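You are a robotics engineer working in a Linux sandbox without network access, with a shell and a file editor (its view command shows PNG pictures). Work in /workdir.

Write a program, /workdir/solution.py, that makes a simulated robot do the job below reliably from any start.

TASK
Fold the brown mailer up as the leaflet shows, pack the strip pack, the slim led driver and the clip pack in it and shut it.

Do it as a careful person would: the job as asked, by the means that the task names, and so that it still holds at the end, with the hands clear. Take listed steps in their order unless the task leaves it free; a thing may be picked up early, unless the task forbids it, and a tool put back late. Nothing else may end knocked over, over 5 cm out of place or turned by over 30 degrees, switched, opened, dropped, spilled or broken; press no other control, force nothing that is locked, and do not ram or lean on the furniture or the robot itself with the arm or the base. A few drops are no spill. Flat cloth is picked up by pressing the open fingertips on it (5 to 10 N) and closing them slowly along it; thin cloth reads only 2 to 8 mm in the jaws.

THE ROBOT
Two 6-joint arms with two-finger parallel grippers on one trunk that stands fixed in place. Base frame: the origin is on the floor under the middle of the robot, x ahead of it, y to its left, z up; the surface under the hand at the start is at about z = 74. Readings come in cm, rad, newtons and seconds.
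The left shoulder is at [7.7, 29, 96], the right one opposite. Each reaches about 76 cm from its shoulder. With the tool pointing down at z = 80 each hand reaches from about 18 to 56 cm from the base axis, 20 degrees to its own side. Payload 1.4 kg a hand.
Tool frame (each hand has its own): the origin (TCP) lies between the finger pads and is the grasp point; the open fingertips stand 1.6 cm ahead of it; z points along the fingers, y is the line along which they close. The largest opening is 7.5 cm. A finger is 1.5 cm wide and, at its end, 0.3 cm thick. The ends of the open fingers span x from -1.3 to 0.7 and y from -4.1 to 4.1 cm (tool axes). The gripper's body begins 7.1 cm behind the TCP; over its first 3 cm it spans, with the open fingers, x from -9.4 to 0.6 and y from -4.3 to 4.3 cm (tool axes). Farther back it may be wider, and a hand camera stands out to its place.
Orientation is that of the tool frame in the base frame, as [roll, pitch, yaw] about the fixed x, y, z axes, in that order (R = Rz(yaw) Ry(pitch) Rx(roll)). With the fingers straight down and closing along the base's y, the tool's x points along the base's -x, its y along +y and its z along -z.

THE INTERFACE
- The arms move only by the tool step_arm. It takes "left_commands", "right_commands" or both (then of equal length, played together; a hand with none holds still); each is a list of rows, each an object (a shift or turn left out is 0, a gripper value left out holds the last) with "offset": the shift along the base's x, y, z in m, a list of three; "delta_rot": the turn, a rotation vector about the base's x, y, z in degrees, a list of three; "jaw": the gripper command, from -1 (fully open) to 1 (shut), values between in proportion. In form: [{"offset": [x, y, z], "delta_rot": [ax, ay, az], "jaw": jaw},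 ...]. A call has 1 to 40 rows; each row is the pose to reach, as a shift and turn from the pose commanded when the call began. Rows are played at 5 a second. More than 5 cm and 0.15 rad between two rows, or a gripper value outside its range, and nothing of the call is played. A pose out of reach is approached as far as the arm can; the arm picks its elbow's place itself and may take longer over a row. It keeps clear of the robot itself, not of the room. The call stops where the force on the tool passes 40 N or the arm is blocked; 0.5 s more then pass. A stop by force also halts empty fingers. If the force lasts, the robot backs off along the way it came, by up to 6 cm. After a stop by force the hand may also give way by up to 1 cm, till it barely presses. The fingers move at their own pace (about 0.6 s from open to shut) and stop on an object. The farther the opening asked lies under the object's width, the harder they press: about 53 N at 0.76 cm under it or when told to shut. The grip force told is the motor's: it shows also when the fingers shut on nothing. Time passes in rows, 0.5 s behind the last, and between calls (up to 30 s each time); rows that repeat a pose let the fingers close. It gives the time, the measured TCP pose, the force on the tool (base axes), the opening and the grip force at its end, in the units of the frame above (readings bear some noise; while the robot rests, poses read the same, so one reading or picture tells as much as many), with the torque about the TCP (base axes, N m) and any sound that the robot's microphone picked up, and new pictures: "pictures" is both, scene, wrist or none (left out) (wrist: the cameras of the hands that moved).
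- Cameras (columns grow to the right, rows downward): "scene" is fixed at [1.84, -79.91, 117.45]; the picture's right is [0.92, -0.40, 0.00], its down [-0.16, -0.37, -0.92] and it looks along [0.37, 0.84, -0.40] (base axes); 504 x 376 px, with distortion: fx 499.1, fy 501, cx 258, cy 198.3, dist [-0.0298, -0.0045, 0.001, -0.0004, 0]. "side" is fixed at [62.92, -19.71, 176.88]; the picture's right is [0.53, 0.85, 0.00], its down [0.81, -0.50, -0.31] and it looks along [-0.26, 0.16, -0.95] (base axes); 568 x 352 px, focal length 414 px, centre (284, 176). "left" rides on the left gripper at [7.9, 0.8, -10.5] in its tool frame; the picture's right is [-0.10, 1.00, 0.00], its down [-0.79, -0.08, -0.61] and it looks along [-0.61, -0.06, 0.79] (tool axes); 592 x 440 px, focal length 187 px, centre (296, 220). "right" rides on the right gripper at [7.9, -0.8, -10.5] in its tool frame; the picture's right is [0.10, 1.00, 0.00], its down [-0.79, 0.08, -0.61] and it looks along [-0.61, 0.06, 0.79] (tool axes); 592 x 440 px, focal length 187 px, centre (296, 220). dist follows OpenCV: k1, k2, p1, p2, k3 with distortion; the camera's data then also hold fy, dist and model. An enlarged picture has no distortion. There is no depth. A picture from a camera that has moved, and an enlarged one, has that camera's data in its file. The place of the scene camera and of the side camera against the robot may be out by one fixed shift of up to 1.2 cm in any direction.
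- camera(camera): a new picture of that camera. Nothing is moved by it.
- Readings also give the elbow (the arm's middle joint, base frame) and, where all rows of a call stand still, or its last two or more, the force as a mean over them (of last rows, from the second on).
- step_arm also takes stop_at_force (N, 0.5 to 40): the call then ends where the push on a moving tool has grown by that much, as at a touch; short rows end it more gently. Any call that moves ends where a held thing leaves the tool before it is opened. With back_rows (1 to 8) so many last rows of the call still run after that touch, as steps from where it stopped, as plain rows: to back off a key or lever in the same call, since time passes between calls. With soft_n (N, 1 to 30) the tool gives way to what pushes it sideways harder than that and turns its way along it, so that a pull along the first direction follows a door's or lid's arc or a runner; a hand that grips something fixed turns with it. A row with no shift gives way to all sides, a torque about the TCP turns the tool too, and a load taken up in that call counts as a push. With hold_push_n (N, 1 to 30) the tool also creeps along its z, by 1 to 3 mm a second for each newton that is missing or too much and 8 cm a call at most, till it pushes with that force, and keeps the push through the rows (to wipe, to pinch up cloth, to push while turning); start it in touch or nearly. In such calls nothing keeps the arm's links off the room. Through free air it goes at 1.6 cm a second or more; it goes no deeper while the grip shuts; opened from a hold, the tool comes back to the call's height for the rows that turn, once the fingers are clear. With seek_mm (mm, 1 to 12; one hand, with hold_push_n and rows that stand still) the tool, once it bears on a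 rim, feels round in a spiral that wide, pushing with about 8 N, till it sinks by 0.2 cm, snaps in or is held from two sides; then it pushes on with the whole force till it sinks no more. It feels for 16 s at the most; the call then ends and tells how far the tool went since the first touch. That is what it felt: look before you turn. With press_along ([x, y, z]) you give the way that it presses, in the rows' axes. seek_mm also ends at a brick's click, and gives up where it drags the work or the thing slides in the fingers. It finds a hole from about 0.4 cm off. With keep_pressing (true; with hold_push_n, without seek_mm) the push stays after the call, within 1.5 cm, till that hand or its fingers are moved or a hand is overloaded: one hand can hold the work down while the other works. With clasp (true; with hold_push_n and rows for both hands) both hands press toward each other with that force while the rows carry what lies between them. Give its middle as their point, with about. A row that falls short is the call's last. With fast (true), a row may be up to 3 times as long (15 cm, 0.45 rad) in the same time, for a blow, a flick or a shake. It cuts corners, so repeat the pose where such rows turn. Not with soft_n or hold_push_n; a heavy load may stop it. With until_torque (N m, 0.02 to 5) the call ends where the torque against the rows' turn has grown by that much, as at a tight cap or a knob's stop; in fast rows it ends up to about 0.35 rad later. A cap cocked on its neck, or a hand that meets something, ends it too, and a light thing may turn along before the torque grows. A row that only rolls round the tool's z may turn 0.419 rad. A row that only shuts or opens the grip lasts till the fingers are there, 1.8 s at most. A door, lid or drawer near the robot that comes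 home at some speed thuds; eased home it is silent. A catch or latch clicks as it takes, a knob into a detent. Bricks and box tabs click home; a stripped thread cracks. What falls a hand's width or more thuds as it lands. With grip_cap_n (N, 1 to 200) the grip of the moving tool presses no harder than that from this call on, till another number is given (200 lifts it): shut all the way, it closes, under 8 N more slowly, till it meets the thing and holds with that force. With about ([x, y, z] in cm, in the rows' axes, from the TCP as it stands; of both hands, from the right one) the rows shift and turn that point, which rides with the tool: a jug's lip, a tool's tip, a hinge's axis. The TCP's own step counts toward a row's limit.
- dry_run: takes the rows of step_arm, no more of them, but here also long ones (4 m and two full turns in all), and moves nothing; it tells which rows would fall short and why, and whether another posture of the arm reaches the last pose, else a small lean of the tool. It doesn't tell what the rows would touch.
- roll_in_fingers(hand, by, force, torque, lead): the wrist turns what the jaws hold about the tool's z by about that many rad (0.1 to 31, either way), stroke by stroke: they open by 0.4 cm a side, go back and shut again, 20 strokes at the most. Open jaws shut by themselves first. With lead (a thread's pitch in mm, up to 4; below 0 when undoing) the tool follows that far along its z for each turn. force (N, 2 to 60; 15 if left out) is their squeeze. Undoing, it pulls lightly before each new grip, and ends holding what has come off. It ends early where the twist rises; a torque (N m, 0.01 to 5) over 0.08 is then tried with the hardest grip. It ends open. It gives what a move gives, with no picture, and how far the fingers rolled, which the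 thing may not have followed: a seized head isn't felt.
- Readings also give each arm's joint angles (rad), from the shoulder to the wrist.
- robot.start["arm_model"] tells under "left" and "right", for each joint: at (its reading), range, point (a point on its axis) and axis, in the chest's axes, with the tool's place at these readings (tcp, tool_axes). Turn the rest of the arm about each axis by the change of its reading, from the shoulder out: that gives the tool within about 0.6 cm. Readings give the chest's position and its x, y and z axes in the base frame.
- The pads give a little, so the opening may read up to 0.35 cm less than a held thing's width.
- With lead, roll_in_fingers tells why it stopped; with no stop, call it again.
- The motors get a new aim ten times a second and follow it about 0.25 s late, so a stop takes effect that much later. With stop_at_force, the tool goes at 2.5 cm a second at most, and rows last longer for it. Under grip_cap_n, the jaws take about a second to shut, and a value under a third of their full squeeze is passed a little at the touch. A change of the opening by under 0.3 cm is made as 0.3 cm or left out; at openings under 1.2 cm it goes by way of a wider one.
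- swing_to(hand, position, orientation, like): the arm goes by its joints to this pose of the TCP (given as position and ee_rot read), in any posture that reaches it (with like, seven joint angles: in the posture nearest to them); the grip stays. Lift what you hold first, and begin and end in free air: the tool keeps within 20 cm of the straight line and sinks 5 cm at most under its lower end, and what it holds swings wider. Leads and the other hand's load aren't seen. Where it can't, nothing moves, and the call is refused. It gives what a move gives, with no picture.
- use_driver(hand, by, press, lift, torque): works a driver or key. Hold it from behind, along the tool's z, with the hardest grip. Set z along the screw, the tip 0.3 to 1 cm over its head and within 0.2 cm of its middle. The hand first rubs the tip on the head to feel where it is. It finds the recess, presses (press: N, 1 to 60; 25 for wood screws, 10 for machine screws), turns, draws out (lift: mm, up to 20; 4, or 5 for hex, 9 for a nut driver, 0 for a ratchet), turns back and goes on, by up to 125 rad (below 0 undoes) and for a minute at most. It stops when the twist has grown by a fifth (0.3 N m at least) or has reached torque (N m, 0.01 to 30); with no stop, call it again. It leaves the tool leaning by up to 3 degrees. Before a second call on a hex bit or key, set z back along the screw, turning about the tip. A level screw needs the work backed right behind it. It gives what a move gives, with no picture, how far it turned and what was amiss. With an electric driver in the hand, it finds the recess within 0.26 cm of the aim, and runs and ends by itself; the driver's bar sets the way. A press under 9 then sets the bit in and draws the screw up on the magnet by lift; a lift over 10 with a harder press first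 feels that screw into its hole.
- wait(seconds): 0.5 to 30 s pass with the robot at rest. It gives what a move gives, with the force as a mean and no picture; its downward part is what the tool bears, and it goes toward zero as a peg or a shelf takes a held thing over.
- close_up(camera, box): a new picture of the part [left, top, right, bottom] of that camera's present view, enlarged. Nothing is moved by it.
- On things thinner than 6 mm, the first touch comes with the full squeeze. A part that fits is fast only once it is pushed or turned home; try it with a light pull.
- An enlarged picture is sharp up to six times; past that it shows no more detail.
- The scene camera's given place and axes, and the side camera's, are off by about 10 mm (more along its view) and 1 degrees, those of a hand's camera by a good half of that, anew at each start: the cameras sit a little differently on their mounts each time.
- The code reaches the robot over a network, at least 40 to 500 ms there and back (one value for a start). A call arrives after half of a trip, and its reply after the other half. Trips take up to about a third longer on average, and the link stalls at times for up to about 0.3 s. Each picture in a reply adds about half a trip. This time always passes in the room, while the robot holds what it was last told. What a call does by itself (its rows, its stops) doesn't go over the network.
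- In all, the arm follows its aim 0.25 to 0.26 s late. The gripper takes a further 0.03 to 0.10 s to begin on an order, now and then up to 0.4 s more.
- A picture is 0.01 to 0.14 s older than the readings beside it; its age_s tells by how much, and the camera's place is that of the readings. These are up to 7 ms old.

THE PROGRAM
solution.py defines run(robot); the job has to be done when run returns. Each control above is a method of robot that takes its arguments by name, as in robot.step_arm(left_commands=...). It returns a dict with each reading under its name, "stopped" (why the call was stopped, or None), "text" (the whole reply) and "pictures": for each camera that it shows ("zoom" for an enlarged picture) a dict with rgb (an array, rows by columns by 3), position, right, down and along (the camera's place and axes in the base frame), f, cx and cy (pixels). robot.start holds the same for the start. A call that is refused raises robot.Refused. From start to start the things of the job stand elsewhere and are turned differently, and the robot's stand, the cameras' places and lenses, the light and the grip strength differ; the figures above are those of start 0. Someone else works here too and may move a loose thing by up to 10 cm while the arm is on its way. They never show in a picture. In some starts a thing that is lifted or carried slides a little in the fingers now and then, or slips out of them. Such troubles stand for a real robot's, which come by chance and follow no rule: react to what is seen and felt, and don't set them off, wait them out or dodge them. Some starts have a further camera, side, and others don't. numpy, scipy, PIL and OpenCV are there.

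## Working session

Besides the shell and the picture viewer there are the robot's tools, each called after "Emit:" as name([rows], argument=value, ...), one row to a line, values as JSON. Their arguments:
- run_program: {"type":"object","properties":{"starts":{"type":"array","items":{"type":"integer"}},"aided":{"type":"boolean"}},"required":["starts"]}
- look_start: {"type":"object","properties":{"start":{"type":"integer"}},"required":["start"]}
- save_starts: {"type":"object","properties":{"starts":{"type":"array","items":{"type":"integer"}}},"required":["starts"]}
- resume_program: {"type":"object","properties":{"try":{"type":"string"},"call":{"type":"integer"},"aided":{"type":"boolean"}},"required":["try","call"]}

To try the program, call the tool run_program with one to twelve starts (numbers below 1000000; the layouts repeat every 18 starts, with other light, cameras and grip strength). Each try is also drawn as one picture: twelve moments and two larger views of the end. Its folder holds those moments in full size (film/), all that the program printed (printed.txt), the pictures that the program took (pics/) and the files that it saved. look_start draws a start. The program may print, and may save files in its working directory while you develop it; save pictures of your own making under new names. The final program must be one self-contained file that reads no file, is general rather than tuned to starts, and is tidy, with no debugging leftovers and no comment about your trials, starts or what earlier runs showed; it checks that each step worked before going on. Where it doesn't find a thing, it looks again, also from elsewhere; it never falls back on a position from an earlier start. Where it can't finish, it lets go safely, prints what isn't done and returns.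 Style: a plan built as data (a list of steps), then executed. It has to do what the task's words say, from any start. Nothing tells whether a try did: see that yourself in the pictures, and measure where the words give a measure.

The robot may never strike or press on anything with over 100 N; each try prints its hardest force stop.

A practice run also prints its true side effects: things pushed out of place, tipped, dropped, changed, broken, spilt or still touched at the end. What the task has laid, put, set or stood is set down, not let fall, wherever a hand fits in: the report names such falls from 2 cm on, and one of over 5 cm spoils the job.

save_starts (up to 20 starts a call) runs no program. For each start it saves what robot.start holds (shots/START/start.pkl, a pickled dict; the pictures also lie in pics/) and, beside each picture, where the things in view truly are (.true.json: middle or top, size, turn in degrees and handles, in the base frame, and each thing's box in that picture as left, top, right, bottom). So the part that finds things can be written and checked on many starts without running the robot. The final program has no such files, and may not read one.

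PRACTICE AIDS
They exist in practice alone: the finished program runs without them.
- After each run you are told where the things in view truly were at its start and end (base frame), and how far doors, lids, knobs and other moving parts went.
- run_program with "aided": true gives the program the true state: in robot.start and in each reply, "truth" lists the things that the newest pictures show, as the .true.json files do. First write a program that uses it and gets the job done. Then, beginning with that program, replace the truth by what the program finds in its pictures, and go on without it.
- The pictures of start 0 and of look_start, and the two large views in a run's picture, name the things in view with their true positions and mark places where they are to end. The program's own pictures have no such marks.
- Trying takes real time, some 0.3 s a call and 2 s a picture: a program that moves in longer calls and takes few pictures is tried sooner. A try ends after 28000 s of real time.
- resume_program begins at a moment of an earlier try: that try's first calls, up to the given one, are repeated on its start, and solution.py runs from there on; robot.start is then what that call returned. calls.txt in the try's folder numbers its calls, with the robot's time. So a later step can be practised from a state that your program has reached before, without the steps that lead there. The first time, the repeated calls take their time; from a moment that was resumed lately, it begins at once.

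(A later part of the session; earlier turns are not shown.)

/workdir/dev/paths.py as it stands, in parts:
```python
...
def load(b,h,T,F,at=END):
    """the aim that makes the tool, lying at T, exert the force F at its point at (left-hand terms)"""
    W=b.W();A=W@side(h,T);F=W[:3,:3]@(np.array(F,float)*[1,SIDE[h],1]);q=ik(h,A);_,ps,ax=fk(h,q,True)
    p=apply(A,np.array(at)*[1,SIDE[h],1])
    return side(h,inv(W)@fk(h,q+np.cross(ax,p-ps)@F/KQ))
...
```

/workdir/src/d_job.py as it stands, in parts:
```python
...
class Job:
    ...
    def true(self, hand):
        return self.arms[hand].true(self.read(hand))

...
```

```bash
cd /workdir && cat dev/rig.py && cat dev/clear.py dev/mock.py && cat L P && cat tmp/v1.py && ls runs | tail -5 && ls runs/068* && cat runs/068*/calls.txt | tail -20
```

```text
"""development rig: calibrated motion in the true frame, logging to a file, saved states"""
import os,pickle,numpy as np
from mot import *
from calib import *
import builtins
def log(*a):
    with open('log.txt','a') as f: builtins.print(*a,file=f)
import mot; mot.print=log
END=np.array([0.08,0,1.6])   # middle of the shut fingers' end
def tool(p,z,x,at=END):
    R=frame(z,x);return pose(np.asarray(p,float)-R@np.asarray(at,float),R)
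def lean(az,tilt):
    """pointing direction: tilt degrees from straight down, toward azimuth az"""
    a,t=np.radians([az,tilt]);return np.array([np.sin(t)*np.cos(a),np.sin(t)*np.sin(a),-np.cos(t)])
def hz(az): return np.array([np.cos(np.radians(az)),np.sin(np.radians(az)),0])
class Rig(Bot):
    def __init__(s,robot):
        super().__init__(robot)
        s.resumed=s.r['clock']>0
        num=lambda k:np.array([float(a) for a in k.split('_')])
        if s.resumed:
            key='/workdir/states/'+min(os.listdir('/workdir/states'),key=lambda f:np.abs(num(f[:-4])-num(s.key())).sum())
            log('state off by',fmt(num(os.path.basename(key)[:-4])-num(s.key())))
            s.__dict__.update(pickle.load(open(key,'rb')));log('resumed',key)
    def key(s): return '_'.join(str(v) for v in [s.r['clock'],*s.r['left_position'],*s.r['right_position']])
    def save(s,tag):
        s.call('wait',seconds=.5)
        os.makedirs('/workdir/states',exist_ok=True)
        pickle.dump({k:v for k,v in s.__dict__.items() if k not in('robot','r','resumed')},open('/workdir/states/%s.pkl'%s.key(),'wb'))
        log('SAVED',tag,'call',s.n,'t',s.r['clock'])
    def calibrate(s):
        s.B=base_from(s.truth);c=s.B[:3,3];s.start=None
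        s.cal={h:ArmCal(h,inv(s.at(h))@View(s.r['pictures'][h]).T) for h in SIDE};views=[];tips=[]
        poses=[(0,14,14,0,10,0),(6,12,7,-50,35,60),(-2,17,5,-80,40,-50),(8,10,12,-20,25,-60),(2,13,6,-10,5,60),(10,17,9,-60,45,10),(0,10,4,-40,20,-10)]
        s.move(**{h:pose([c[0],SIDE[h]*16,92],DOWN) for h in SIDE})
        for k,(u,v,z,az,tilt,roll) in enumerate(poses):
            way={h:pose([c[0]+u,c[1]*.5+g*v,74+z+2],rot(np.cross([0,0,-1],hz(g*az))*np.radians(tilt))@rot([0,0,g*np.radians(roll)])@DOWN) for h,g in SIDE.items()}
            r=s.move(**way,hold=2,step=4,turn=.145,opts={'pictures':'wrist'})
            for h in SIDE:
                v=View(r['pictures'][h]);cal=s.cal[h];q=ik(h,v.T@inv(cal.X0))
                C,n,med,H,_=fit_flat(v,s.B,cal.true_q(q)@cal.X,reach=(40,30,20,12,8,6,4,3,3))
                if n>120 and med<.35: views.append((h,q,inv(s.B)@C,weight(H)))
                t=find_tips(v,v.T@inv(cal.X),r[h+'_width']) if k>2 else None
                if t is not None: tips.append((h,r[h+'_width'],(t-v.c)/v.f))
                log('cal',h,n,round(med,2),None if t is None else fmt(t,1))
            res,_=solve(s.cal,views,tips,s.B,True)
        log('residuals',fmt(np.linalg.norm(res,axis=1),1))
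        for h in SIDE: log(h,fmt(s.cal[h].x[:3]),fmt(np.degrees(s.cal[h].x[3:12])),fmt(s.cal[h].x[12:15]))
    def go(s,step=2.5,turn=.12,jaw=None,hold=0,opts={},**way):
        """like move, but the poses are true ones in the frame of the mailer's base (z from the table)"""
        W=s.W();way={h:([w] if np.ndim(w)==2 else list(w)) for h,w in way.items()}
        return s.move(step,turn,jaw,hold,opts,**{h:[s.cal[h].told(W@T) for T in w] for h,w in way.items()})
    def W(s): return s.B@pose([0,0,-TH/2])
    def now(s,h): return inv(s.W())@s.cal[h].true(s.at(h))
    def aim(s,h): return inv(s.W())@s.cal[h].true(s.cmd[h])
    def tell(s,tag,*hands):
        out=[tag,f"#{s.n} t={s.r['clock']}"]
        for h in hands:
            p=apply(s.now(h),END);out+=[h,fmt(p),'lag',fmt(p-apply(s.aim(h),END)),'F',fmt(s.W()[:3,:3].T@s.r.get(h+'_mean force',s.r[h+'_force']),1)]
        m=s.last.get('brown mailer')
        if m: out+=['box',fmt(apply(inv(s.W()),m['centre']),1),round(m['yaw']+90-np.degrees(np.arctan2(s.B[1,0],s.B[0,0])),0),m['tilt']]
        log(*out,{short(k):round(v) for k,v in s.angles().items() if abs(v)>=1.5})
def short(n): return n.replace('left ','L').replace('right ','R').replace(' wall','').replace('front ear','fe').replace('back ear','be').replace('wall top','top').replace('lid wing','wing').replace(' flap','')
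def shifted(T,d): return pose(T[:3,3]+d,T[:3,:3])
def jawof(w): return 1-2*w/7.5
def lower(p,z,x,w):
    """pose that puts the leading edge of the lower finger at p"""
    s=-np.sign(frame(z,x)[2,1]);return tool(p,z,x,at=[.08,s*w/2,1.6])
def turned(T,p,axis,deg): return hinge(p,np.array(axis,float)*np.radians(deg))@T
UP=np.array([0,0,1.])
def pry(b,h,P,az,R,tilt,N,top,x=180,w=2.,name=None,verbose=False):
    """friction lift; P: point of the hinge, az: outward direction, R: reach of the panel"""
    e=hz(az);z=lean(az+180,tilt);t=np.cross(np.cross(z,UP),z);t=unit(t)
    F=lambda p:lower(p,z,hz(x),w);P=np.array([*P,.135])
    def at(th,N):
        d=e*np.cos(np.radians(th))+UP*np.sin(np.radians(th));f=-N*d
        return P+R*d+z*(f@z)/18+t*(f@t)/3.5
    b.go(**{h:[F(P+(R+2)*e+5*UP)]},jaw={h:jawof(w)},step=4)
    b.go(**{h:[F(P+(R+.8)*e+.7*UP),F(P+(R+.8)*e-.2*UP)]},step=1.5)
    b.go(**{h:[F(P+(R-.3)*e-.15*UP),F(at(-6,N))]},step=.3);b.tell('push',h)
    if verbose:
        for th in range(0,top+1,5): b.go(**{h:F(at(th,N))},step=.3);b.tell('  %d'%th,h)
    else: b.go(**{h:[F(at(th,N)) for th in range(0,top+1,5)]},step=.3);b.tell('top',h)
    b.go(**{h:[F(at(top,0)),F(at(top-8,0)+1.5*e)]},step=.5);b.tell('off')
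def locate(b):
    """base pose from the truth"""
    T=b.last;ref={'front wall':(-5.9,0),'back wall':(5.9,0),'left outer wall':(0,9.84),'right outer wall':(0,-9.84)}
    m=T.get('brown mailer')
    if m is None: log('no truth');return
    A=[(0,0)];Q=[m['centre'][:2]]
    for k,p in ref.items():
        if 'brown mailer '+k in T: A.append(p);Q.append(T['brown mailer '+k]['pivot'][:2])
    A=np.array(A)@[1,1j];Q=np.array(Q)@[1,1j];z=np.sum((Q-Q.mean())*np.conj(A-A.mean()))+20*np.exp(1j*np.radians(m['yaw']+90))
    a=np.angle(z);c=Q.mean()-A.mean()*np.exp(1j*a);b.B=pose([c.real,c.imag,74+TH/2],rot([0,0,a]));log('box at',fmt(b.B[:2,3]),round(np.degrees(a),1))
def drag(b,x,y,az,pts,depth=.35):
    goal=inv(b.W())@pose([x,y,74],rot([0,0,np.radians(az)]));Wi=inv(b.W())[:3,:3]
    R=lambda h,p:tool(p,Wi@lean(90*-SIDE[h],5),Wi@hz(180))
    b.go(**{h:R(h,[*p,4]) for h,p in pts.items()},jaw={'left':1,'right':1},step=4)
    b.go(**{h:R(h,[*p,TH-depth]) for h,p in pts.items()},step=1,hold=1);b.tell('press','left','right')
    way={h:[apply(blend(np.eye(4),goal,t),[*p,TH-depth]) for t in (.25,.5,.75,1)] for h,p in pts.items()}
    b.go(**{h:[R(h,p) for p in w] for h,w in way.items()},step=1,hold=1);b.tell('dragged','left','right')
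    lag={h:(way[h][-1]-apply(b.now(h),END))*[1,1,0] for h in pts}
    b.go(**{h:R(h,w[-1]+lag[h]) for h,w in way.items()},step=.5,hold=1);b.tell('made up','left','right')
    at={h:apply(b.now(h),END) for h in pts}
    b.go(**{h:[R(h,[*p[:2],TH-depth]),R(h,[*p[:2],1]),R(h,[*p[:2],6])] for h,p in at.items()},step=1.5);locate(b)
def hold(b,h,u,v,az=None,tilt=8,depth=1.4,x=180):
    az=-80*SIDE[h] if az is None else az
    H=lambda z:tool([u,v,z],lean(az,tilt),hz(x))
    b.go(**{h:[H(8),H(1)]},jaw={h:1},step=3);b.go(**{h:H(-depth)},step=1);b.tell('hold',h)
def rise(b,h,d=8):
    T=b.now(h);b.go(**{h:[shifted(T,[0,0,.5]),shifted(T,[0,0,d])]},step=3)
def pry(b,h,P,az,R,top,x=180,N=9,w=2.,tilt=50):
    """friction lift; P: point of the hinge, az: outward direction, R: reach of the panel"""
    e=hz(az);P=np.array([*P,.135])
    def at(th,N,r=R):
        z=lean(az+180,tilt-max(0,th-20));t=unit(np.cross(np.cross(z,UP),z))
        d=e*np.cos(np.radians(th))+UP*np.sin(np.radians(th));f=-N*d
        return lower(P+r*d+z*(f@z)/15+t*(f@t)/3.5,z,hz(x),w)
    F=lambda p:lower(p,lean(az+180,tilt),hz(x),w)
    b.go(**{h:[F(P+(R+2)*e+5*UP)]},jaw={h:jawof(w)},step=4)
    b.go(**{h:[F(P+(R+.8)*e+.7*UP),F(P+(R+.8)*e-.2*UP)]},step=1.5)
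    b.go(**{h:[F(P+(R-.3)*e-.15*UP),at(-6,N)]},step=.3);b.tell('push',h)
    b.go(**{h:[at(th,N) for th in range(0,top+1,5)]},step=.4);b.tell('top',h)
    b.go(**{h:[at(top-15,0),at(top-20,0,R+1.5)]},step=.5);b.tell('off')
def arc(P,az,th,r,off=0):
    """point on a panel hinged at P that lay toward az; off is toward its outer face"""
    e=hz(az);a=np.radians(th);return np.array([*P,.135])+r*(e*np.cos(a)+UP*np.sin(a))+off*(e*np.sin(a)-UP*np.cos(a))
"""offline clearance of a hand against the mailer and the table (mailer frame, z from the table)"""
import numpy as np
from kin import *
from card import *
def _line(a,b,g=.35): a,b=np.array(a,float),np.array(b,float);n=max(2,int(np.linalg.norm(b-a)/g)+1);return a+(b-a)*np.linspace(0,1,n)[:,None]
def _finger():
    P=[]
    for z in np.r_[np.arange(1.6,-6.4,-.3),-6.4]:
        x0=np.interp(-z,[-1.6,3.6,5.2],[-.45,-5.5,-9.4]);t=np.interp(-z,[-1.6,1,5.1],[.22,.65,2.5])
        c=[(x0,0,z),(.6,0,z),(.6,t,z),(x0,t,z)]
        for a,b in zip(c,c[1:]+c[:1]): P.append(_line(a,b,.5))
    return np.concatenate(P)
FINGER=_finger()
def _box(lo,hi,g=.8):
    A=[np.linspace(l,h,max(2,int((h-l)/g)+1)) for l,h in zip(lo,hi)];G=np.stack(np.meshgrid(*A),-1).reshape(-1,3)
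    return G[(np.isclose(G,lo)|np.isclose(G,hi)).any(1)]
def _cyl(a,b,r,g=1.2):
    a,b=np.array(a,float),np.array(b,float);F=frame(b-a,[.3,.5,.81]);t=np.linspace(0,2*np.pi,14,endpoint=False)
    ring=np.cos(t)[:,None]*F[:,0]+np.sin(t)[:,None]*F[:,1]
    return np.concatenate([(_line(a,b,g)[:,None]+r*ring).reshape(-1,3),a+.5*r*ring,b+.5*r*ring])
RAIL=_box([-9.4,-4.4,-8.6],[.6,4.4,-6.4]);CYL=_cyl([-4.4,0,-8.6],[-4.4,0,-19.5],2.9)
CAM={h:np.concatenate([_box([7.2,.8*s-1.1,-13.3],[9.6,.8*s+1.1,-10.6],.6),_line([-1.5,0,-12.3],[8,.8*s,-12.3])]) for h,s in SIDE.items()}
def hand_parts(h,T,w,W):
    near=FINGER[:,2]>.7;P={}
    for s,n in((1,'+'),(-1,'-')):
        f=FINGER*[1,s,1]+[0,s*w/2,0];P['tip'+n]=apply(T,f[near]);P['fin'+n]=apply(T,f[~near])
    P.update(rail=apply(T,RAIL),cyl=apply(T,CYL),cam=apply(T,CAM[h]))
    q=ik(h,W@T)
    if q is not None:
        _,ps,ax=fk(h,q,True);ps=apply(inv(W),ps);ax=ax@W[:3,:3];a=ax[4]*-SIDE[h]*-1
        P['j5']=_cyl(ps[4]+3*a,ps[4]+9*a,3.4);P['j4']=_cyl(ps[3]-4*ax[3],ps[3]+4*ax[3],3.6);P['arm']=_cyl(ps[2],ps[3],3.2,2.5)
    return P
def poly_dist(poly,Q):
    poly=np.asarray(poly,float);a=poly[:,None];d=np.roll(poly,-1,0)[:,None]-a;r=Q[None,:,:2]-a
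    t=np.clip((r*d).sum(-1)/np.maximum((d*d).sum(-1),1e-9),0,1);e=np.linalg.norm(r-t[...,None]*d,axis=-1).min(0)
    e[inside(poly,Q[:,:2])]=0
    return np.hypot(e,Q[:,2])-TH/2
def clearance(h,T,w,ang,W,below=1.):
    F=frames(pose([0,0,TH/2]),ang);P=hand_parts(h,T,w,W);names=list(P);A=np.concatenate([P[n] for n in names]);lab=np.repeat(np.arange(len(names)),[len(P[n]) for n in names]);out={}
    for i,n in enumerate(names):
        z=P[n][:,2].min()
        if z<below: out['table',n]=z
    for n in NAMES:
        Q=apply(inv(F[n]),A);m=np.abs(Q[:,2])<below+.2
        if not m.any() or abs(F[n][2,2])>.999 and F[n][2,3]<.3: continue
        d=poly_dist(PANELS[n][3],Q[m])
        for i in np.unique(lab[m][d<below]): out[n,names[i]]=d[lab[m]==i].min()
    return out,P
def report(h,T,w,ang,W,below=.8,skip=()):
    c,P=clearance(h,T,w,ang,W,below);q=ik(h,W@T);m=margin(h,W@T)
    A=apply(W,np.concatenate([P[n] for n in P if n!='arm']));low=A[A[:,2]<95]
    j='' if q is None else 'j%d'%(np.argmin(np.minimum(q-LO,HI-q))+1)
    return 'm=%.2f%s xmin=%.0f '%(m,j,low[:,0].min() if len(low) else 99)+' '.join('%s/%s %.1f'%(a.replace('left ','L').replace('right ','R'),b,d) for (a,b),d in sorted(c.items(),key=lambda k:k[1]) if not(b[:3]=='tip' and (a in skip or 'all' in skip)))
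def gap(P,Q):
    from scipy.spatial import cKDTree
    return cKDTree(np.concatenate(list(P.values()))).query(np.concatenate(list(Q.values())))[0].min()
def Wof(x,y=0,az=0): return pose([x,y,74],rot([0,0,np.radians(az)]))
def worst(h,T,w,angs,W,skip=(),cap=3.,table=True):
    """smallest clearance over several states; the tips and, near them, the fingers may touch the panels in skip"""
    best=(cap,'')
    for A in angs:
        c,_=clearance(h,T,w,A,W,cap)
        for (a,p),d in c.items():
            if p[:3] in('tip','fin') and (a in skip): 
                if p[:3]=='tip' or d>.2: continue
            if d<best[0]: best=(d,a+'/'+p)
    return best
def search(f,x0,sig,n=300,seed=0,lo=None,hi=None):
    rng=np.random.default_rng(seed);x=np.array(x0,float);fx=f(x);sig=np.array(sig,float)
    for i in range(n):
        y=x+sig*rng.standard_normal(len(x))*rng.choice([1,.4,.15])
        if lo is not None: y=np.clip(y,lo,hi)
        fy=f(y)
        if fy[0]>=fx[0]: x,fx=y,fy
    return np.round(x,1).tolist(),fx
"""dry check of solution.py from a saved state: python3 dev/mock.py <clock of the state>"""
import sys,os,glob,pickle,runpy,numpy as np
sys.path.insert(0,'/workdir/dev');os.chdir('/workdir/tmp')
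from paths import *
import paths,rig
f=sorted(glob.glob('/workdir/states/%s*'%sys.argv[1]),key=os.path.getmtime)[-1];st=pickle.load(open(f,'rb'));k=[float(a) for a in os.path.basename(f)[:-4].split('_')]
class R:
    def __init__(s):
        s.T={h:st['cmd'][h].copy() for h in SIDE};s.w={h:0 for h in SIDE};s.t=k[0];s.start=s.reply();s.start.update(left_position=k[1:4],right_position=k[4:7])
    def reply(s):
        r={'clock':round(s.t,1),'stopped':None,'text':'','pictures':{}}
        for h in SIDE: r.update({h+'_position':s.T[h][:3,3].tolist(),h+'_ee_rot':Ro.from_matrix(s.T[h][:3,:3]).as_euler('xyz').tolist(),h+'_force':[0,0,0],h+'_width':.2,h+'_grasp_force':0})
        return r
    def step_arm(s,**a):
        for h in SIDE:
            rows=a.get(h+'_commands')
            if rows:
                d=rows[-1];s.T[h]=pose(s.T[h][:3,3]+100*np.array(d['offset']),rot(np.radians(d['delta_rot']))@s.T[h][:3,:3]);n=len(rows)
        s.t+=n*.2+.7;return s.reply()
    def wait(s,seconds): s.t+=seconds;return s.reply()
Rig.save=lambda s,t:None;paths.snap=lambda *a,**k:None;Rig.cam=lambda s,c:None
Rig.tell=lambda s,tag,*h:setattr(s,'tag',tag)
paths.locate=rig.locate=lambda b:None
if os.path.exists('log.txt'): os.remove('log.txt')
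r=R();runpy.run_path('/workdir/solution.py')['run'](r)
print('mock time',round(r.t-k[0]),[l.strip() for l in open('log.txt') if '!!' in l or 'ABORT' in l])
#!/bin/bash
# show the log of the newest run(s)
d=$(ls -dt /workdir/runs/*/ | head -1); echo $d; cat $d/log.txt | cut -c1-${1:-260}
#!/bin/bash
# montage of the newest run's pictures: P pattern cols scale
d=$(ls -dt /workdir/runs/*/ | head -1)
python3 -c "
import cv2,sys,glob,re
sys.path.insert(0,'/workdir/tmp')
from mont import mont
f=[x for x in sorted(glob.glob('$d/pics/*.png')) if re.search('${1:-zoom}',x.split('/')[-1]) and not x.split('/')[-1].startswith('000')][${4:-:}];print([x.split('/')[-1] for x in f])
cv2.imwrite('/workdir/tmp/a.png',mont([cv2.imread(x) for x in f],${2:-2},${3:-1}))"
import sys,time,json,pickle;sys.path.insert(0,'/workdir/dev')
from main import *
lay=pickle.load(open('/workdir/tmp/lay.pkl','rb'));IT=pickle.load(open('/workdir/tmp/items.pkl','rb'))
for s in range(18):
    st=pickle.load(open(f'/workdir/shots/{s}/start.pkl','rb'));vs=[]
    for h in SIDE:
        v=View(st['pictures'][h]);v.mark_gripper(pose(st[h+'_position'],Rotation.from_euler('xyz',st[h+'_ee_rot']).as_matrix()),7.5);vs.append(v)
    t=time.time();P,sc=find_blank(vs);o=[s,round(sc,2),np.round(np.r_[P[:2,3],yaw_of(P)]-lay[s]).tolist(),round(time.time()-t,1)]
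    for v in vs:
        t=time.time();f=Fit([v],P,dict.fromkeys(PANELS,0.),dict.fromkeys(PANELS,.01),.001,(1.5,.07));o+=[f.matches,round(f.support,2)]
        v.pose=flat(*lay[s])@inverse(P)@f.cameras[0]
        for n in THINGS:
            p=find_thing(v,n)
            if p is not None: e=np.r_[p[:2,3],yaw_of(p)]-IT[s][n];e[2]=(e[2]+90)%180-90;o+=[n[:2],np.round(e,1).tolist()]
    print(*o,round(time.time()-t,1))
064_start2
065_start2
066_start2
067_start2
068_start2
calls.txt
film
film.png
log.txt
pics
printed.txt
solution.py
trace.pkl
195 434.1 s step_arm
196 435.2 s step_arm
197 436.3 s step_arm
198 437.6 s wait
199 438.9 s step_arm
200 440.2 s step_arm
201 442.1 s step_arm
202 443.6 s step_arm
203 444.9 s step_arm
204 445.1 s camera
205 445.5 s close_up
206 446.9 s wait
207 448.2 s step_arm
208 449.3 s step_arm
209 453.1 s wait
210 455.4 s step_arm
211 455.6 s camera
212 456.0 s close_up
213 457.3 s wait
214 478.0 s wait
```

```bash
cd /workdir && python3 -c "
import pickle
print(pickle.load(open('tmp/lay.pkl','rb')))
print(pickle.load(open('tmp/items.pkl','rb')))
import json
print(json.dumps(json.load(open('shots/2/pics/000_side.true.json')) if __import__('os').path.exists('shots/2/pics/000_side.true.json') else json.load(open('shots/2/pics/000_scene.true.json')))[:5000])
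"; ls shots/2/pics
```

```text
[(np.float64(33.58471323278487), np.float64(-1.8743555411037947), np.float64(-20.770245073573918)), (np.float64(30.110862120100368), np.float64(-14.018491846475953), np.float64(-13.678310166349274)), (np.float64(36.33745358139585), np.float64(6.0914978905975605), np.float64(-6.6878084439255785)), (np.float64(26.779292133071145), np.float64(-10.39910444770624), np.float64(-22.22790805761351)), (np.float64(27.72967333255443), np.float64(2.1612917229257174), np.float64(-1.458081727427097)), (np.float64(41.819359808264835), np.float64(-4.062440669002026), np.float64(-16.507212758439948)), (np.float64(30.628533005672764), np.float64(-8.927185541165196), np.float64(-16.480584871664703)), (np.float64(30.875833520150003), np.float64(9.437274702049583), np.float64(-35.790794723218006)), (np.float64(31.913969167293963), np.float64(0.2246092964398736), np.float64(21.49087226374809)), (np.float64(33.134493982782224), np.float64(-17.368234473720747), np.float64(1.819833098256823)), (np.float64(35.23840726941902), np.float64(0.41014719842988007), np.float64(-6.60102091122646)), (np.float64(44.35835635541497), np.float64(-2.128760136932941), np.float64(-4.92469655420227)), (np.float64(32.89744476993346), np.float64(-3.363710635126288), np.float64(14.084723338547736)), (np.float64(31.242881646512778), np.float64(5.326968950128187), np.float64(6.027837177879916)), (np.float64(27.140521586586672), np.float64(-4.222713492196168), np.float64(-31.725282205010096)), (np.float64(32.93088774466599), np.float64(-2.88636408632839), np.float64(-13.44129680731083)), (np.float64(38.378476170455656), np.float64(3.6086545811168973), np.float64(-24.80764420883043)), (np.float64(34.35198612757145), np.float64(8.906578635338946), np.float64(-31.625265680167253))]
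{0: {'strip pack': (28, -34, 35), 'slim led driver': (48, 39, -11), 'clip pack': (52, 13, -64)}, 1: {'strip pack': (38, -46, 55), 'slim led driver': (36, 26, -6), 'clip pack': (61, 10, 31)}, 2: {'strip pack': (26, -25, -113), 'slim led driver': (42, 40, -89), 'clip pack': (59, 35, 174)}, 3: {'strip pack': (27, -48, 175), 'slim led driver': (26, 18, 8), 'clip pack': (52, -1, -145)}, 4: {'strip pack': (38, -27, -171), 'slim led driver': (44, 20, 38), 'clip pack': (23, 31, 17)}, 5: {'strip pack': (43, -34, 23), 'slim led driver': (33, 27, -162), 'clip pack': (63, 30, -39)}, 6: {'strip pack': (38, -42, -47), 'slim led driver': (21, 14, -75), 'clip pack': (44, 28, -21)}, 7: {'strip pack': (27, -32, 3), 'slim led driver': (29, 38, 173), 'clip pack': (49, 40, 0)}, 8: {'strip pack': (41, -30, -168), 'slim led driver': (36, 44, -68), 'clip pack': (58, 38, 67)}, 9: {'strip pack': (29, -48, 161), 'slim led driver': (24, 23, 109), 'clip pack': (44, 7, 36)}, 10: {'strip pack': (47, -32, 11), 'slim led driver': (47, 36, 14), 'clip pack': (45, 49, -107)}, 11: {'strip pack': (66, -40, -24), 'slim led driver': (59, 32, 102), 'clip pack': (38, 29, 4)}, 12: {'strip pack': (39, -37, 55), 'slim led driver': (51, 35, 84), 'clip pack': (42, 25, 108)}, 13: {'strip pack': (31, -30, -147), 'slim led driver': (39, 48, 138), 'clip pack': (47, 36, 102)}, 14: {'strip pack': (50, -34, 107), 'slim led driver': (42, 33, 119), 'clip pack': (54, 14, -51)}, 15: {'strip pack': (32, -38, 74), 'slim led driver': (29, 34, 127), 'clip pack': (54, 18, 3)}, 16: {'strip pack': (64, -27, -106), 'slim led driver': (45, 40, 162), 'clip pack': (62, 25, 57)}, 17: {'strip pack': (43, -25, -41), 'slim led driver': (38, 48, 158), 'clip pack': (36, 34, -96)}}
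{"time_s": 0.0, "things": [{"name": "brown mailer", "centre": [36.3, 6.1, 74.1], "size": [19.6, 11.8, 0.3], "yaw": -97.0, "tilt": 0, "foot_top_z": [74.0, 74.3], "box": [230, 161, 268, 200]}, {"name": "strip pack", "centre": [26.1, -25.4, 74.8], "size": [12.2, 3.2, 1.6], "yaw": -113.0, "tilt": 0, "foot_top_z": [74.0, 75.6], "box": [336, 205, 369, 229]}, {"name": "brown mailer inside", "top": [36.7, 6.0, 74.3], "size": [15.2, 9.1], "yaw": -97.0}, {"name": "slim led driver", "centre": [41.6, 39.9, 74.9], "size": [8.8, 3.8, 1.8], "yaw": -89.0, "tilt": 0, "foot_top_z": [74.0, 75.8], "box": [153, 156, 180, 168]}, {"name": "clip pack", "centre": [58.9, 34.8, 74.8], "size": [5.6, 4.2, 1.7], "yaw": 174.0, "tilt": 0, "foot_top_z": [74.0, 75.7], "box": [178, 107, 194, 124]}, {"name": "brown mailer right front ear", "centre": [25.9, -4.9, 74.1], "handles": [[26.0, -7.0, 74.1]], "moves": "turns", "axis": [-0.99, 0.12, 0.0], "pivot": [26.0, -2.3, 74.1], "now": -0.0, "shut_open": [90.0, 0.0], "box": [282, 207, 300, 223]}, {"name": "blue plug", "centre": [26.3, 65.8, 74.7], "size": [1.5, 1.5, 4.6], "yaw": -90.0, "tilt": 90, "foot_top_z": [73.9, 75.6], "box": [86, 194, 92, 207]}, {"name": "brown mailer right outer wall", "centre": [34.8, -7.0, 74.1], "moves": "turns", "axis": [-0.99, 0.12, 0.0], "pivot": [35.2, -3.7, 74.1], "now": -0.0, "shut_open": [90.0, 0.0]}, {"name": "brown mailer right wall top", "centre": [34.4, -10.7, 74.1], "moves": "turns", "axis": [-0.99, 0.12, 0.0], "pivot": [34.4, -10.3, 74.1], "now": 0.0, "shut_open": [90.0, 0.0]}, {"name": "brown mailer right inner wall", "centre": [33.9, -14.3, 74.1], "handles": [[33.7, -16.8, 74.1]], "moves": "turns", "axis": [-0.99, 0.12, 0.0], "pivot": [34.3, -11.0, 74.1], "now": 0.0, "shut_open": [90.0, 0.0], "box": [315, 176, 330, 196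]}, {"name": "brown mailer front wall", "centre": [27.2, 7.1, 74.1], "moves": "turns", "axis": [0.12, 0.99, 0.0], "pivot": [30.5, 6.8, 74.1], "now": 0.0, "shut_open": [90.0, 0.0], "box": [227, 194, 284, 223]}, {"name": "blue test lead", "centre": [40.7, 65.7, 74.3], "corners": [[53.0, 65.8, 74.7], [53.0, 65.8, 74.7], [28.4, 65.8, 74.7], [28.4, 65.8, 74.7]], "top_z": 74.7, "box": [89, 127, 100, 194]}, {"name": "brown mailer right back ear", "centre": [44.0, -7.0, 74.1], "handles": [[43.3, -9.0, 74.1]], "moves": "turns", "axis": [-0.99, 0.12, 0.0], "pivot": [44.5, -4.4, 74.1], "now": 0.0, "shut_open": [90.0, 0.0], "box": [293, 153, 308, 167]}, {"name": "brown mailer back wall", "centre": [45.5, 5.0, 74.1], "moves": "turns", "axis": [-0.12, -0.99, 0.0], "pivot": [42.2, 5.4, 74.1], "now": -0.0, "shut_open": [90.0, 0.0], "box": [238, 143, 294, 165]}, {"name": "brown mailer left front ear", "centre": [28.7, 19.2, 74.1], "handles": [[29.3, 21.2, 74.1]], "moves": "turns", "axis": [0.99, -0.12, 0.0], "pivot": [28.2, 16.6, 74.1], "now": -0.0, "shut_open": [90.0, 0.0], "box": [213, 193, 231, 212]}, {"name": "brown mailer right lid wing", "centre": [53.3, -7.2, 74.1], "handles": [[54.2, -9.8, 74.1]], "moves": "turns", "axis": [-0.99, 0.12, 0.0], "pivot": [53.4, -4.7, 74.1], "now": 0.0, "shut_open": [90.0, 0.0], "box": [292, 123, 312, 151]}]}
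000_left.json
000_left.png
000_left.true.json
000_right.json
000_right.png
000_right.true.json
000_scene.json
000_scene.png
000_scene.true.json
000_side.json
000_side.png
000_side.true.json
```

```bash
cd /workdir && cat dev/mot.py | head -70 && cat runs/067*/log.txt | cut -c1-330 && cat runs/068*/printed.txt | head
```

```text
import numpy as np, pickle, re
from kin import *
def read_pose(r,h): return pose(r[h+'_position'],Ro.from_euler('xyz',r[h+'_ee_rot']).as_matrix())
def read_q(r,h): return np.array(r[h+'_joint angles'])[[0,1,3,4,5,6]]
def blend(A,B,t): return pose(A[:3,3]+t*(B[:3,3]-A[:3,3]),rot(t*rotvec(B[:3,:3]@A[:3,:3].T))@A[:3,:3])
def glide(h,A,B):
    qa,qb=ik(h,A),ik(h,B)
    if qa is None or qb is None or np.linalg.norm(rotvec(B[:3,:3]@A[:3,:3].T))<1: return lambda t:blend(A,B,t)
    return lambda t:pose(A[:3,3]+t*(B[:3,3]-A[:3,3]),fk(h,qa+t*(qb-qa))[:3,:3])
class Short(Exception): pass
def fmt(a,n=2): return np.round(np.asarray(a,float),n).tolist()
class Bot:
    def __init__(s,robot):
        s.robot=robot;s.r=robot.start;s.n=0
        s.cmd={h:read_pose(s.r,h) for h in SIDE};s.truth={};s.note(s.r);s.log=[]
    def note(s,r):
        for t in r.get('truth',[]): s.truth[t['name']]=t
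        s.last={t['name']:t for t in r.get('truth',[])}
    def at(s,h): return read_pose(s.r,h)
    def call(s,name,**k):
        r=getattr(s.robot,name)(**k);s.n+=name!='dry_run' or 1;s.note(r)
        if 'left_position' in r:
            s.r=r
            odd=[l for l in r['text'].split('\n') if not l.startswith(('clock','left_','right_','chest','left joints','right joints','stops so far'))]
            if odd: print('  note #%d:'%s.n,odd)
        return r
    def rows(s,paths,jaw=None,**k):
        """paths: hand -> list of poses, one per row"""
        n=len(next(iter(paths.values())));i=0;s.short=False
        while i<n:
            a={}
            for h,P in paths.items():
                C=s.cmd[h];rows=[]
                for j,T in enumerate(P[i:i+40]):
                    d={'offset':((T[:3,3]-C[:3,3])/100).tolist(),'delta_rot':np.degrees(rotvec(T[:3,:3]@C[:3,:3].T)).tolist()}
                    if jaw and h in jaw: d['jaw']=float(np.clip(jaw[h][i+j] if np.ndim(jaw[h]) else jaw[h],-1,1))
                    rows.append(d)
                a[h+'_commands']=rows
            r=s.call('step_arm',**a,**k)
            if r['stopped'] and 'left the tool' in r['stopped'] and not getattr(s,'carrying',False):
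                for h in paths: s.cmd[h]=s.at(h)
                i+=max(0,int(re.search(r'row (\d+)',r['stopped']).group(1))-1);s.slips=getattr(s,'slips',0)+1
                if s.slips>20: raise Short()
                continue
            if r['stopped'] or 'out of reach' in r['text']:
                print('  stopped:',r['stopped']);s.short=True
                for h in paths: s.cmd[h]=s.at(h)
                if 'stop_at_force' not in k: raise Short()
                return r
            for h,P in paths.items(): s.cmd[h]=P[min(i+40,n)-1]
            with open('trace.pkl','ab') as f: pickle.dump((s.n,dict(s.cmd),{k:v for k,v in r.items() if k not in('pictures','text')}),f)
            i+=40
        return r
    def move(s,step=2.5,turn=0.12,jaw=None,hold=0,opts={},**way):
        """way: hand -> pose or list of poses (same count for both hands)"""
        way={h:([w] if np.ndim(w)==2 else list(w)) for h,w in way.items()}
        ends=[];paths={h:[] for h in way};cur={h:s.cmd[h] for h in way}
        for i in range(len(next(iter(way.values())))):
            n=1
            seg={h:glide(h,cur[h],way[h][i]) for h in way}
            for h in way:
                A,B=cur[h],way[h][i];R=[seg[h](t)[:3,:3] for t in np.linspace(0,1,7)]
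                n=max(n,int(np.ceil(np.linalg.norm(B[:3,3]-A[:3,3])/step-1e-6)),int(np.ceil(6*max(np.linalg.norm(rotvec(b@a.T)) for a,b in zip(R,R[1:]))/turn-1e-6)))
            for h in way:
                paths[h]+=[seg[h]((k+1)/n) for k in range(n)];cur[h]=way[h][i]
            ends.append(len(paths[h])-1)
        if jaw: jaw={h:(np.interp(np.arange(ends[-1]+1+hold),ends,j) if np.ndim(j) else j) for h,j in jaw.items()}
        for h in way:
            paths[h]+=[paths[h][-1]]*hold
            m=min(margin(h,T) for T in paths[h])
state off by [0.0, 0.01, 0.0, -0.01, -0.02, 0.01, 0.02]
resumed /workdir/states/412.6_45.26_17.04_91.43_41.16_-10.06_103.05.pkl
box at [40.8, -0.91] -2.9
backstop #187 t=417.4 left [6.61, 1.78, 3.91] lag [-0.1, 0.28, -0.09] F [5.1, -0.6, -2.5] box [-0.1, 0.0, 0.1] -0.0 0 {'back': 90, 'Linner': 86, 'Louter': 90, 'Ltop': 93, 'Lwing': 104, 'tuck': 59, 'front': 90, 'Rinner': 92, 'Rtop': 88, 'Rwing': 95}
over #188 t=421.7 right [5.61, 2.99, 21.65] lag [-0.12, -0.01, 0.11] F [-5.9, -2.9, -1.9] box [-0.1, 0.0, 0.1] -0.0 0 {'back': 90, 'tuck': 59, 'Linner': 86, 'Louter': 90, 'Ltop': 93, 'Lwing': 104, 'front': 90, 'Rinner': 92, 'Rtop': 88, 'Rwing': 95}
half #189 t=425.8 right [-1.97, 3.18, 13.77] lag [-0.12, 0.18, 0.33] F [1.1, 1.6, 3.8] box [-1.1, 0.3, 0.1] 3.0 0 {'tuck': 98, 'back': 91, 'lid': 33, 'Lwing': 103, 'Linner': 86, 'Ltop': 93, 'Louter': 90, 'Rwing': 95, 'front': 90, 'Rinner': 92, 'Rtop': 88}
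SAVED half call 190 t 427.1
(45, 99, 9, 0) #191 t=428.9 right [-1.9, 3.18, 12.38] lag [-0.22, 0.18, 0.12] F [1.4, 1.9, 3.0] left [6.05, 1.84, 3.92] lag [-0.06, 0.34, -0.08] F [2.6, -0.5, -0.5] box [-0.5, 0.4, 0.1] 2.0 0 {'tuck': 108, 'back': 91, 'lid': 39, 'Lwing': 103, 'Linner': 86, 'Ltop': 93, 'Louter': 90, 'front': 90, 'Rwing': 95, 'Rinner': 92, 'Rtop':
    4.93 1.3
servo ('right', [0.18, 0.19, 0.06], [0.22, -0.18, -0.12]) ('left', [0.15, -0.07, 0.33], [0.06, -0.34, 0.08])
   #192 t=430.3 right [-2.0, 3.19, 12.32] lag [-0.04, 0.37, 0.18] F [1.7, 4.1, 3.4] left [6.76, 1.43, 4.33] lag [0.09, 0.27, 0.25] F [-4.2, 0.9, 2.0] box [-0.5, 0.4, 0.1] 2.0 0 {'tuck': 108, 'back': 91, 'lid': 40, 'Lwing': 103, 'Linner': 86, 'Ltop': 93, 'Louter': 90, 'front': 90, 'Rwing': 95, 'Rinner': 92, 'Rtop': 88}
(40, 108, 17, 0) #193 t=431.6 right [-2.03, 3.09, 11.3] lag [-0.3, 0.26, 0.1] F [0.2, 2.0, 3.5] left [6.48, 1.43, 4.15] lag [0.11, 0.27, 0.07] F [4.4, 0.1, -1.9] box [-0.1, 0.4, 0.1] 2.0 0 {'back': 91, 'tuck': 111, 'lid': 47, 'Lwing': 103, 'Linner': 86, 'Ltop': 93, 'Louter': 90, 'front': 90, 'Rwing': 95, 'Rinner': 92, 'Rtop': 88
    4.68 2.1
servo ('right', [0.14, 0.13, -0.02], [0.3, -0.26, -0.1]) ('left', [0.0, -0.02, 0.16], [-0.11, -0.27, -0.07])
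   #194 t=432.7 right [-2.12, 3.13, 11.29] lag [-0.16, 0.39, 0.08] F [3.0, 2.6, 2.3] left [6.61, 1.48, 4.16] lag [0.11, 0.24, 0.23] F [0.3, 0.6, 0.1] box [-0.1, 0.4, 0.1] 2.0 0 {'back': 91, 'tuck': 111, 'lid': 48, 'Lwing': 103, 'Linner': 86, 'Ltop': 93, 'Louter': 90, 'front': 90, 'Rwing': 95, 'Rinner': 92, 'Rtop': 88}
(36, 115, 23, 0) #195 t=434.1 right [-2.14, 3.04, 10.57] lag [-0.39, 0.3, 0.05] F [-0.1, 1.5, 3.4] left [6.58, 1.41, 4.04] lag [0.27, 0.18, 0.11] F [5.8, -1.1, -0.3] box [0.1, 0.3, 0.1] 2.0 0 {'back': 91, 'tuck': 114, 'lid': 53, 'Lwing': 103, 'Ltop': 93, 'front': 90, 'Linner': 86, 'Louter': 90, 'Rwing': 95, 'Rtop': 88, 'Rinner':
    4.43 2.5
servo ('right', [0.08, 0.05, -0.04], [0.39, -0.3, -0.05]) ('left', [0.02, -0.03, 0.05], [-0.27, -0.18, -0.11])
   #196 t=435.2 right [-2.16, 3.05, 10.58] lag [-0.32, 0.36, 0.01] F [1.4, 2.8, 2.8] left [6.63, 1.47, 4.05] lag [0.3, 0.15, 0.15] F [-2.6, -0.2, 0.1] box [0.1, 0.3, 0.1] 2.0 0 {'back': 91, 'tuck': 114, 'lid': 53, 'Lwing': 103, 'Ltop': 93, 'front': 90, 'Linner': 86, 'Louter': 90, 'Rwing': 95, 'Rtop': 88, 'Rinner': 92}
servo ('right', [0.08, 0.06, -0.04], [0.32, -0.36, -0.01]) ('left', [0.01, -0.02, 0.05], [-0.3, -0.15, -0.15])
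   #197 t=436.3 right [-2.16, 3.06, 10.57] lag [-0.24, 0.41, -0.03] F [0.5, 3.2, 1.6] left [6.62, 1.48, 4.05] lag [0.31, 0.12, 0.2] F [3.0, -1.6, 0.1] box [0.1, 0.3, 0.1] 2.0 0 {'back': 91, 'tuck': 114, 'lid': 53, 'Lwing': 103, 'Ltop': 93, 'front': 90, 'Linner': 86, 'Louter': 90, 'Rwing': 95, 'Rtop': 88, 'Rinner': 92}
SAVED cupped call 198 t 437.6
(30, 115, 27, 0) #199 t=438.9 right [-2.45, 3.01, 9.83] lag [-0.26, 0.36, 0.14] F [0.2, 2.5, 4.1] left [6.64, 1.48, 4.04] lag [0.32, 0.12, 0.2] F [3.1, -0.4, 0.7] box [0.1, 0.3, 0.1] 2.0 0 {'back': 91, 'tuck': 114, 'lid': 58, 'Lwing': 103, 'front': 90, 'Ltop': 93, 'Linner': 86, 'Louter': 90, 'Rwing': 95, 'Rtop': 88, 'Rinner': 92
    4.43 2.7
(24, 114, 32, 0) #200 t=440.2 right [-2.65, 2.99, 8.98] lag [-0.2, 0.34, 0.19] F [-1.2, 1.3, 3.0] left [6.62, 1.49, 4.04] lag [0.31, 0.13, 0.19] F [2.5, 0.6, 0.8] box [0.1, 0.3, 0.1] 2.0 0 {'back': 91, 'tuck': 115, 'lid': 63, 'Lwing': 103, 'front': 90, 'Ltop': 93, 'Linner': 86, 'Louter': 90, 'Rwing': 95, 'Rtop': 88, 'Rinner': 92
    4.5 5.8
opened #203 t=442.9 right [-3.93, 3.26, 10.4] lag [0.66, 0.26, 0.33] F [-1.8, -2.2, 1.6] left [6.93, 1.74, 4.17] lag [0.02, 0.24, 0.17] F [-3.7, -0.3, 0.8] box [-0.1, 0.4, 0.1] 2.0 0 {'back': 91, 'tuck': 70, 'lid': 57, 'Lwing': 103, 'front': 90, 'Ltop': 93, 'Linner': 86, 'Louter': 90, 'Rwing': 95, 'Rtop': 88, 'Rinner': 92}
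SAVED entered call 204 t 444.1
phi 16 #205 t=445.4 right [-4.46, 3.25, 9.48] lag [0.5, 0.25, 0.39] F [0.5, 0.0, 4.2] box [-0.1, 0.4, 0.1] 2.0 0 {'back': 91, 'tuck': 68, 'lid': 66, 'Lwing': 103, 'front': 90, 'Ltop': 93, 'Linner': 86, 'Louter': 90, 'Rwing': 95, 'Rtop': 88, 'Rinner': 92}
phi 8 #206 t=446.8 right [-4.84, 3.24, 8.44] lag [0.36, 0.24, 0.37] F [0.4, -0.8, 3.9] box [-0.1, 0.4, 0.1] 2.0 0 {'back': 91, 'tuck': 68, 'lid': 75, 'front': 90, 'Lwing': 103, 'Ltop': 93, 'Linner': 86, 'Louter': 90, 'Rwing': 95, 'Rtop': 88, 'Rinner': 92}
phi 0 #207 t=448.1 right [-4.98, 3.14, 7.43] lag [0.31, 0.14, 0.4] F [0.7, 0.1, 5.3] box [-0.1, 0.4, 0.1] 2.0 0 {'back': 91, 'tuck': 65, 'lid': 84, 'front': 90, 'Lwing': 103, 'Ltop': 93, 'Linner': 86, 'Louter': 90, 'Rwing': 95, 'Rtop': 88, 'Rfe': 90}
phi -4 #208 t=449.2 right [-5.0, 3.15, 7.05] lag [0.28, 0.15, 0.54] F [-2.3, -1.4, 10.4] box [-0.1, 0.4, 0.1] 2.0 0 {'back': 91, 'tuck': 56, 'lid': 86, 'front': 91, 'Lwing': 103, 'Ltop': 93, 'Linner': 86, 'Louter': 90, 'Rwing': 95, 'Rtop': 88, 'Rfe': 90}
up #209 t=451.6 right [-5.24, 2.93, 12.82] lag [0.05, -0.07, -0.21] F [-0.0, 0.8, -1.4] box [-0.8, 0.4, 0.1] 3.0 0 {'tuck': 58, 'back': 91, 'lid': 49, 'Lwing': 103, 'Linner': 86, 'Ltop': 93, 'Louter': 90, 'front': 91, 'Rwing': 95, 'Rinner': 92, 'Rtop': 88}
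SAVED shut call 212 t 453.5
```

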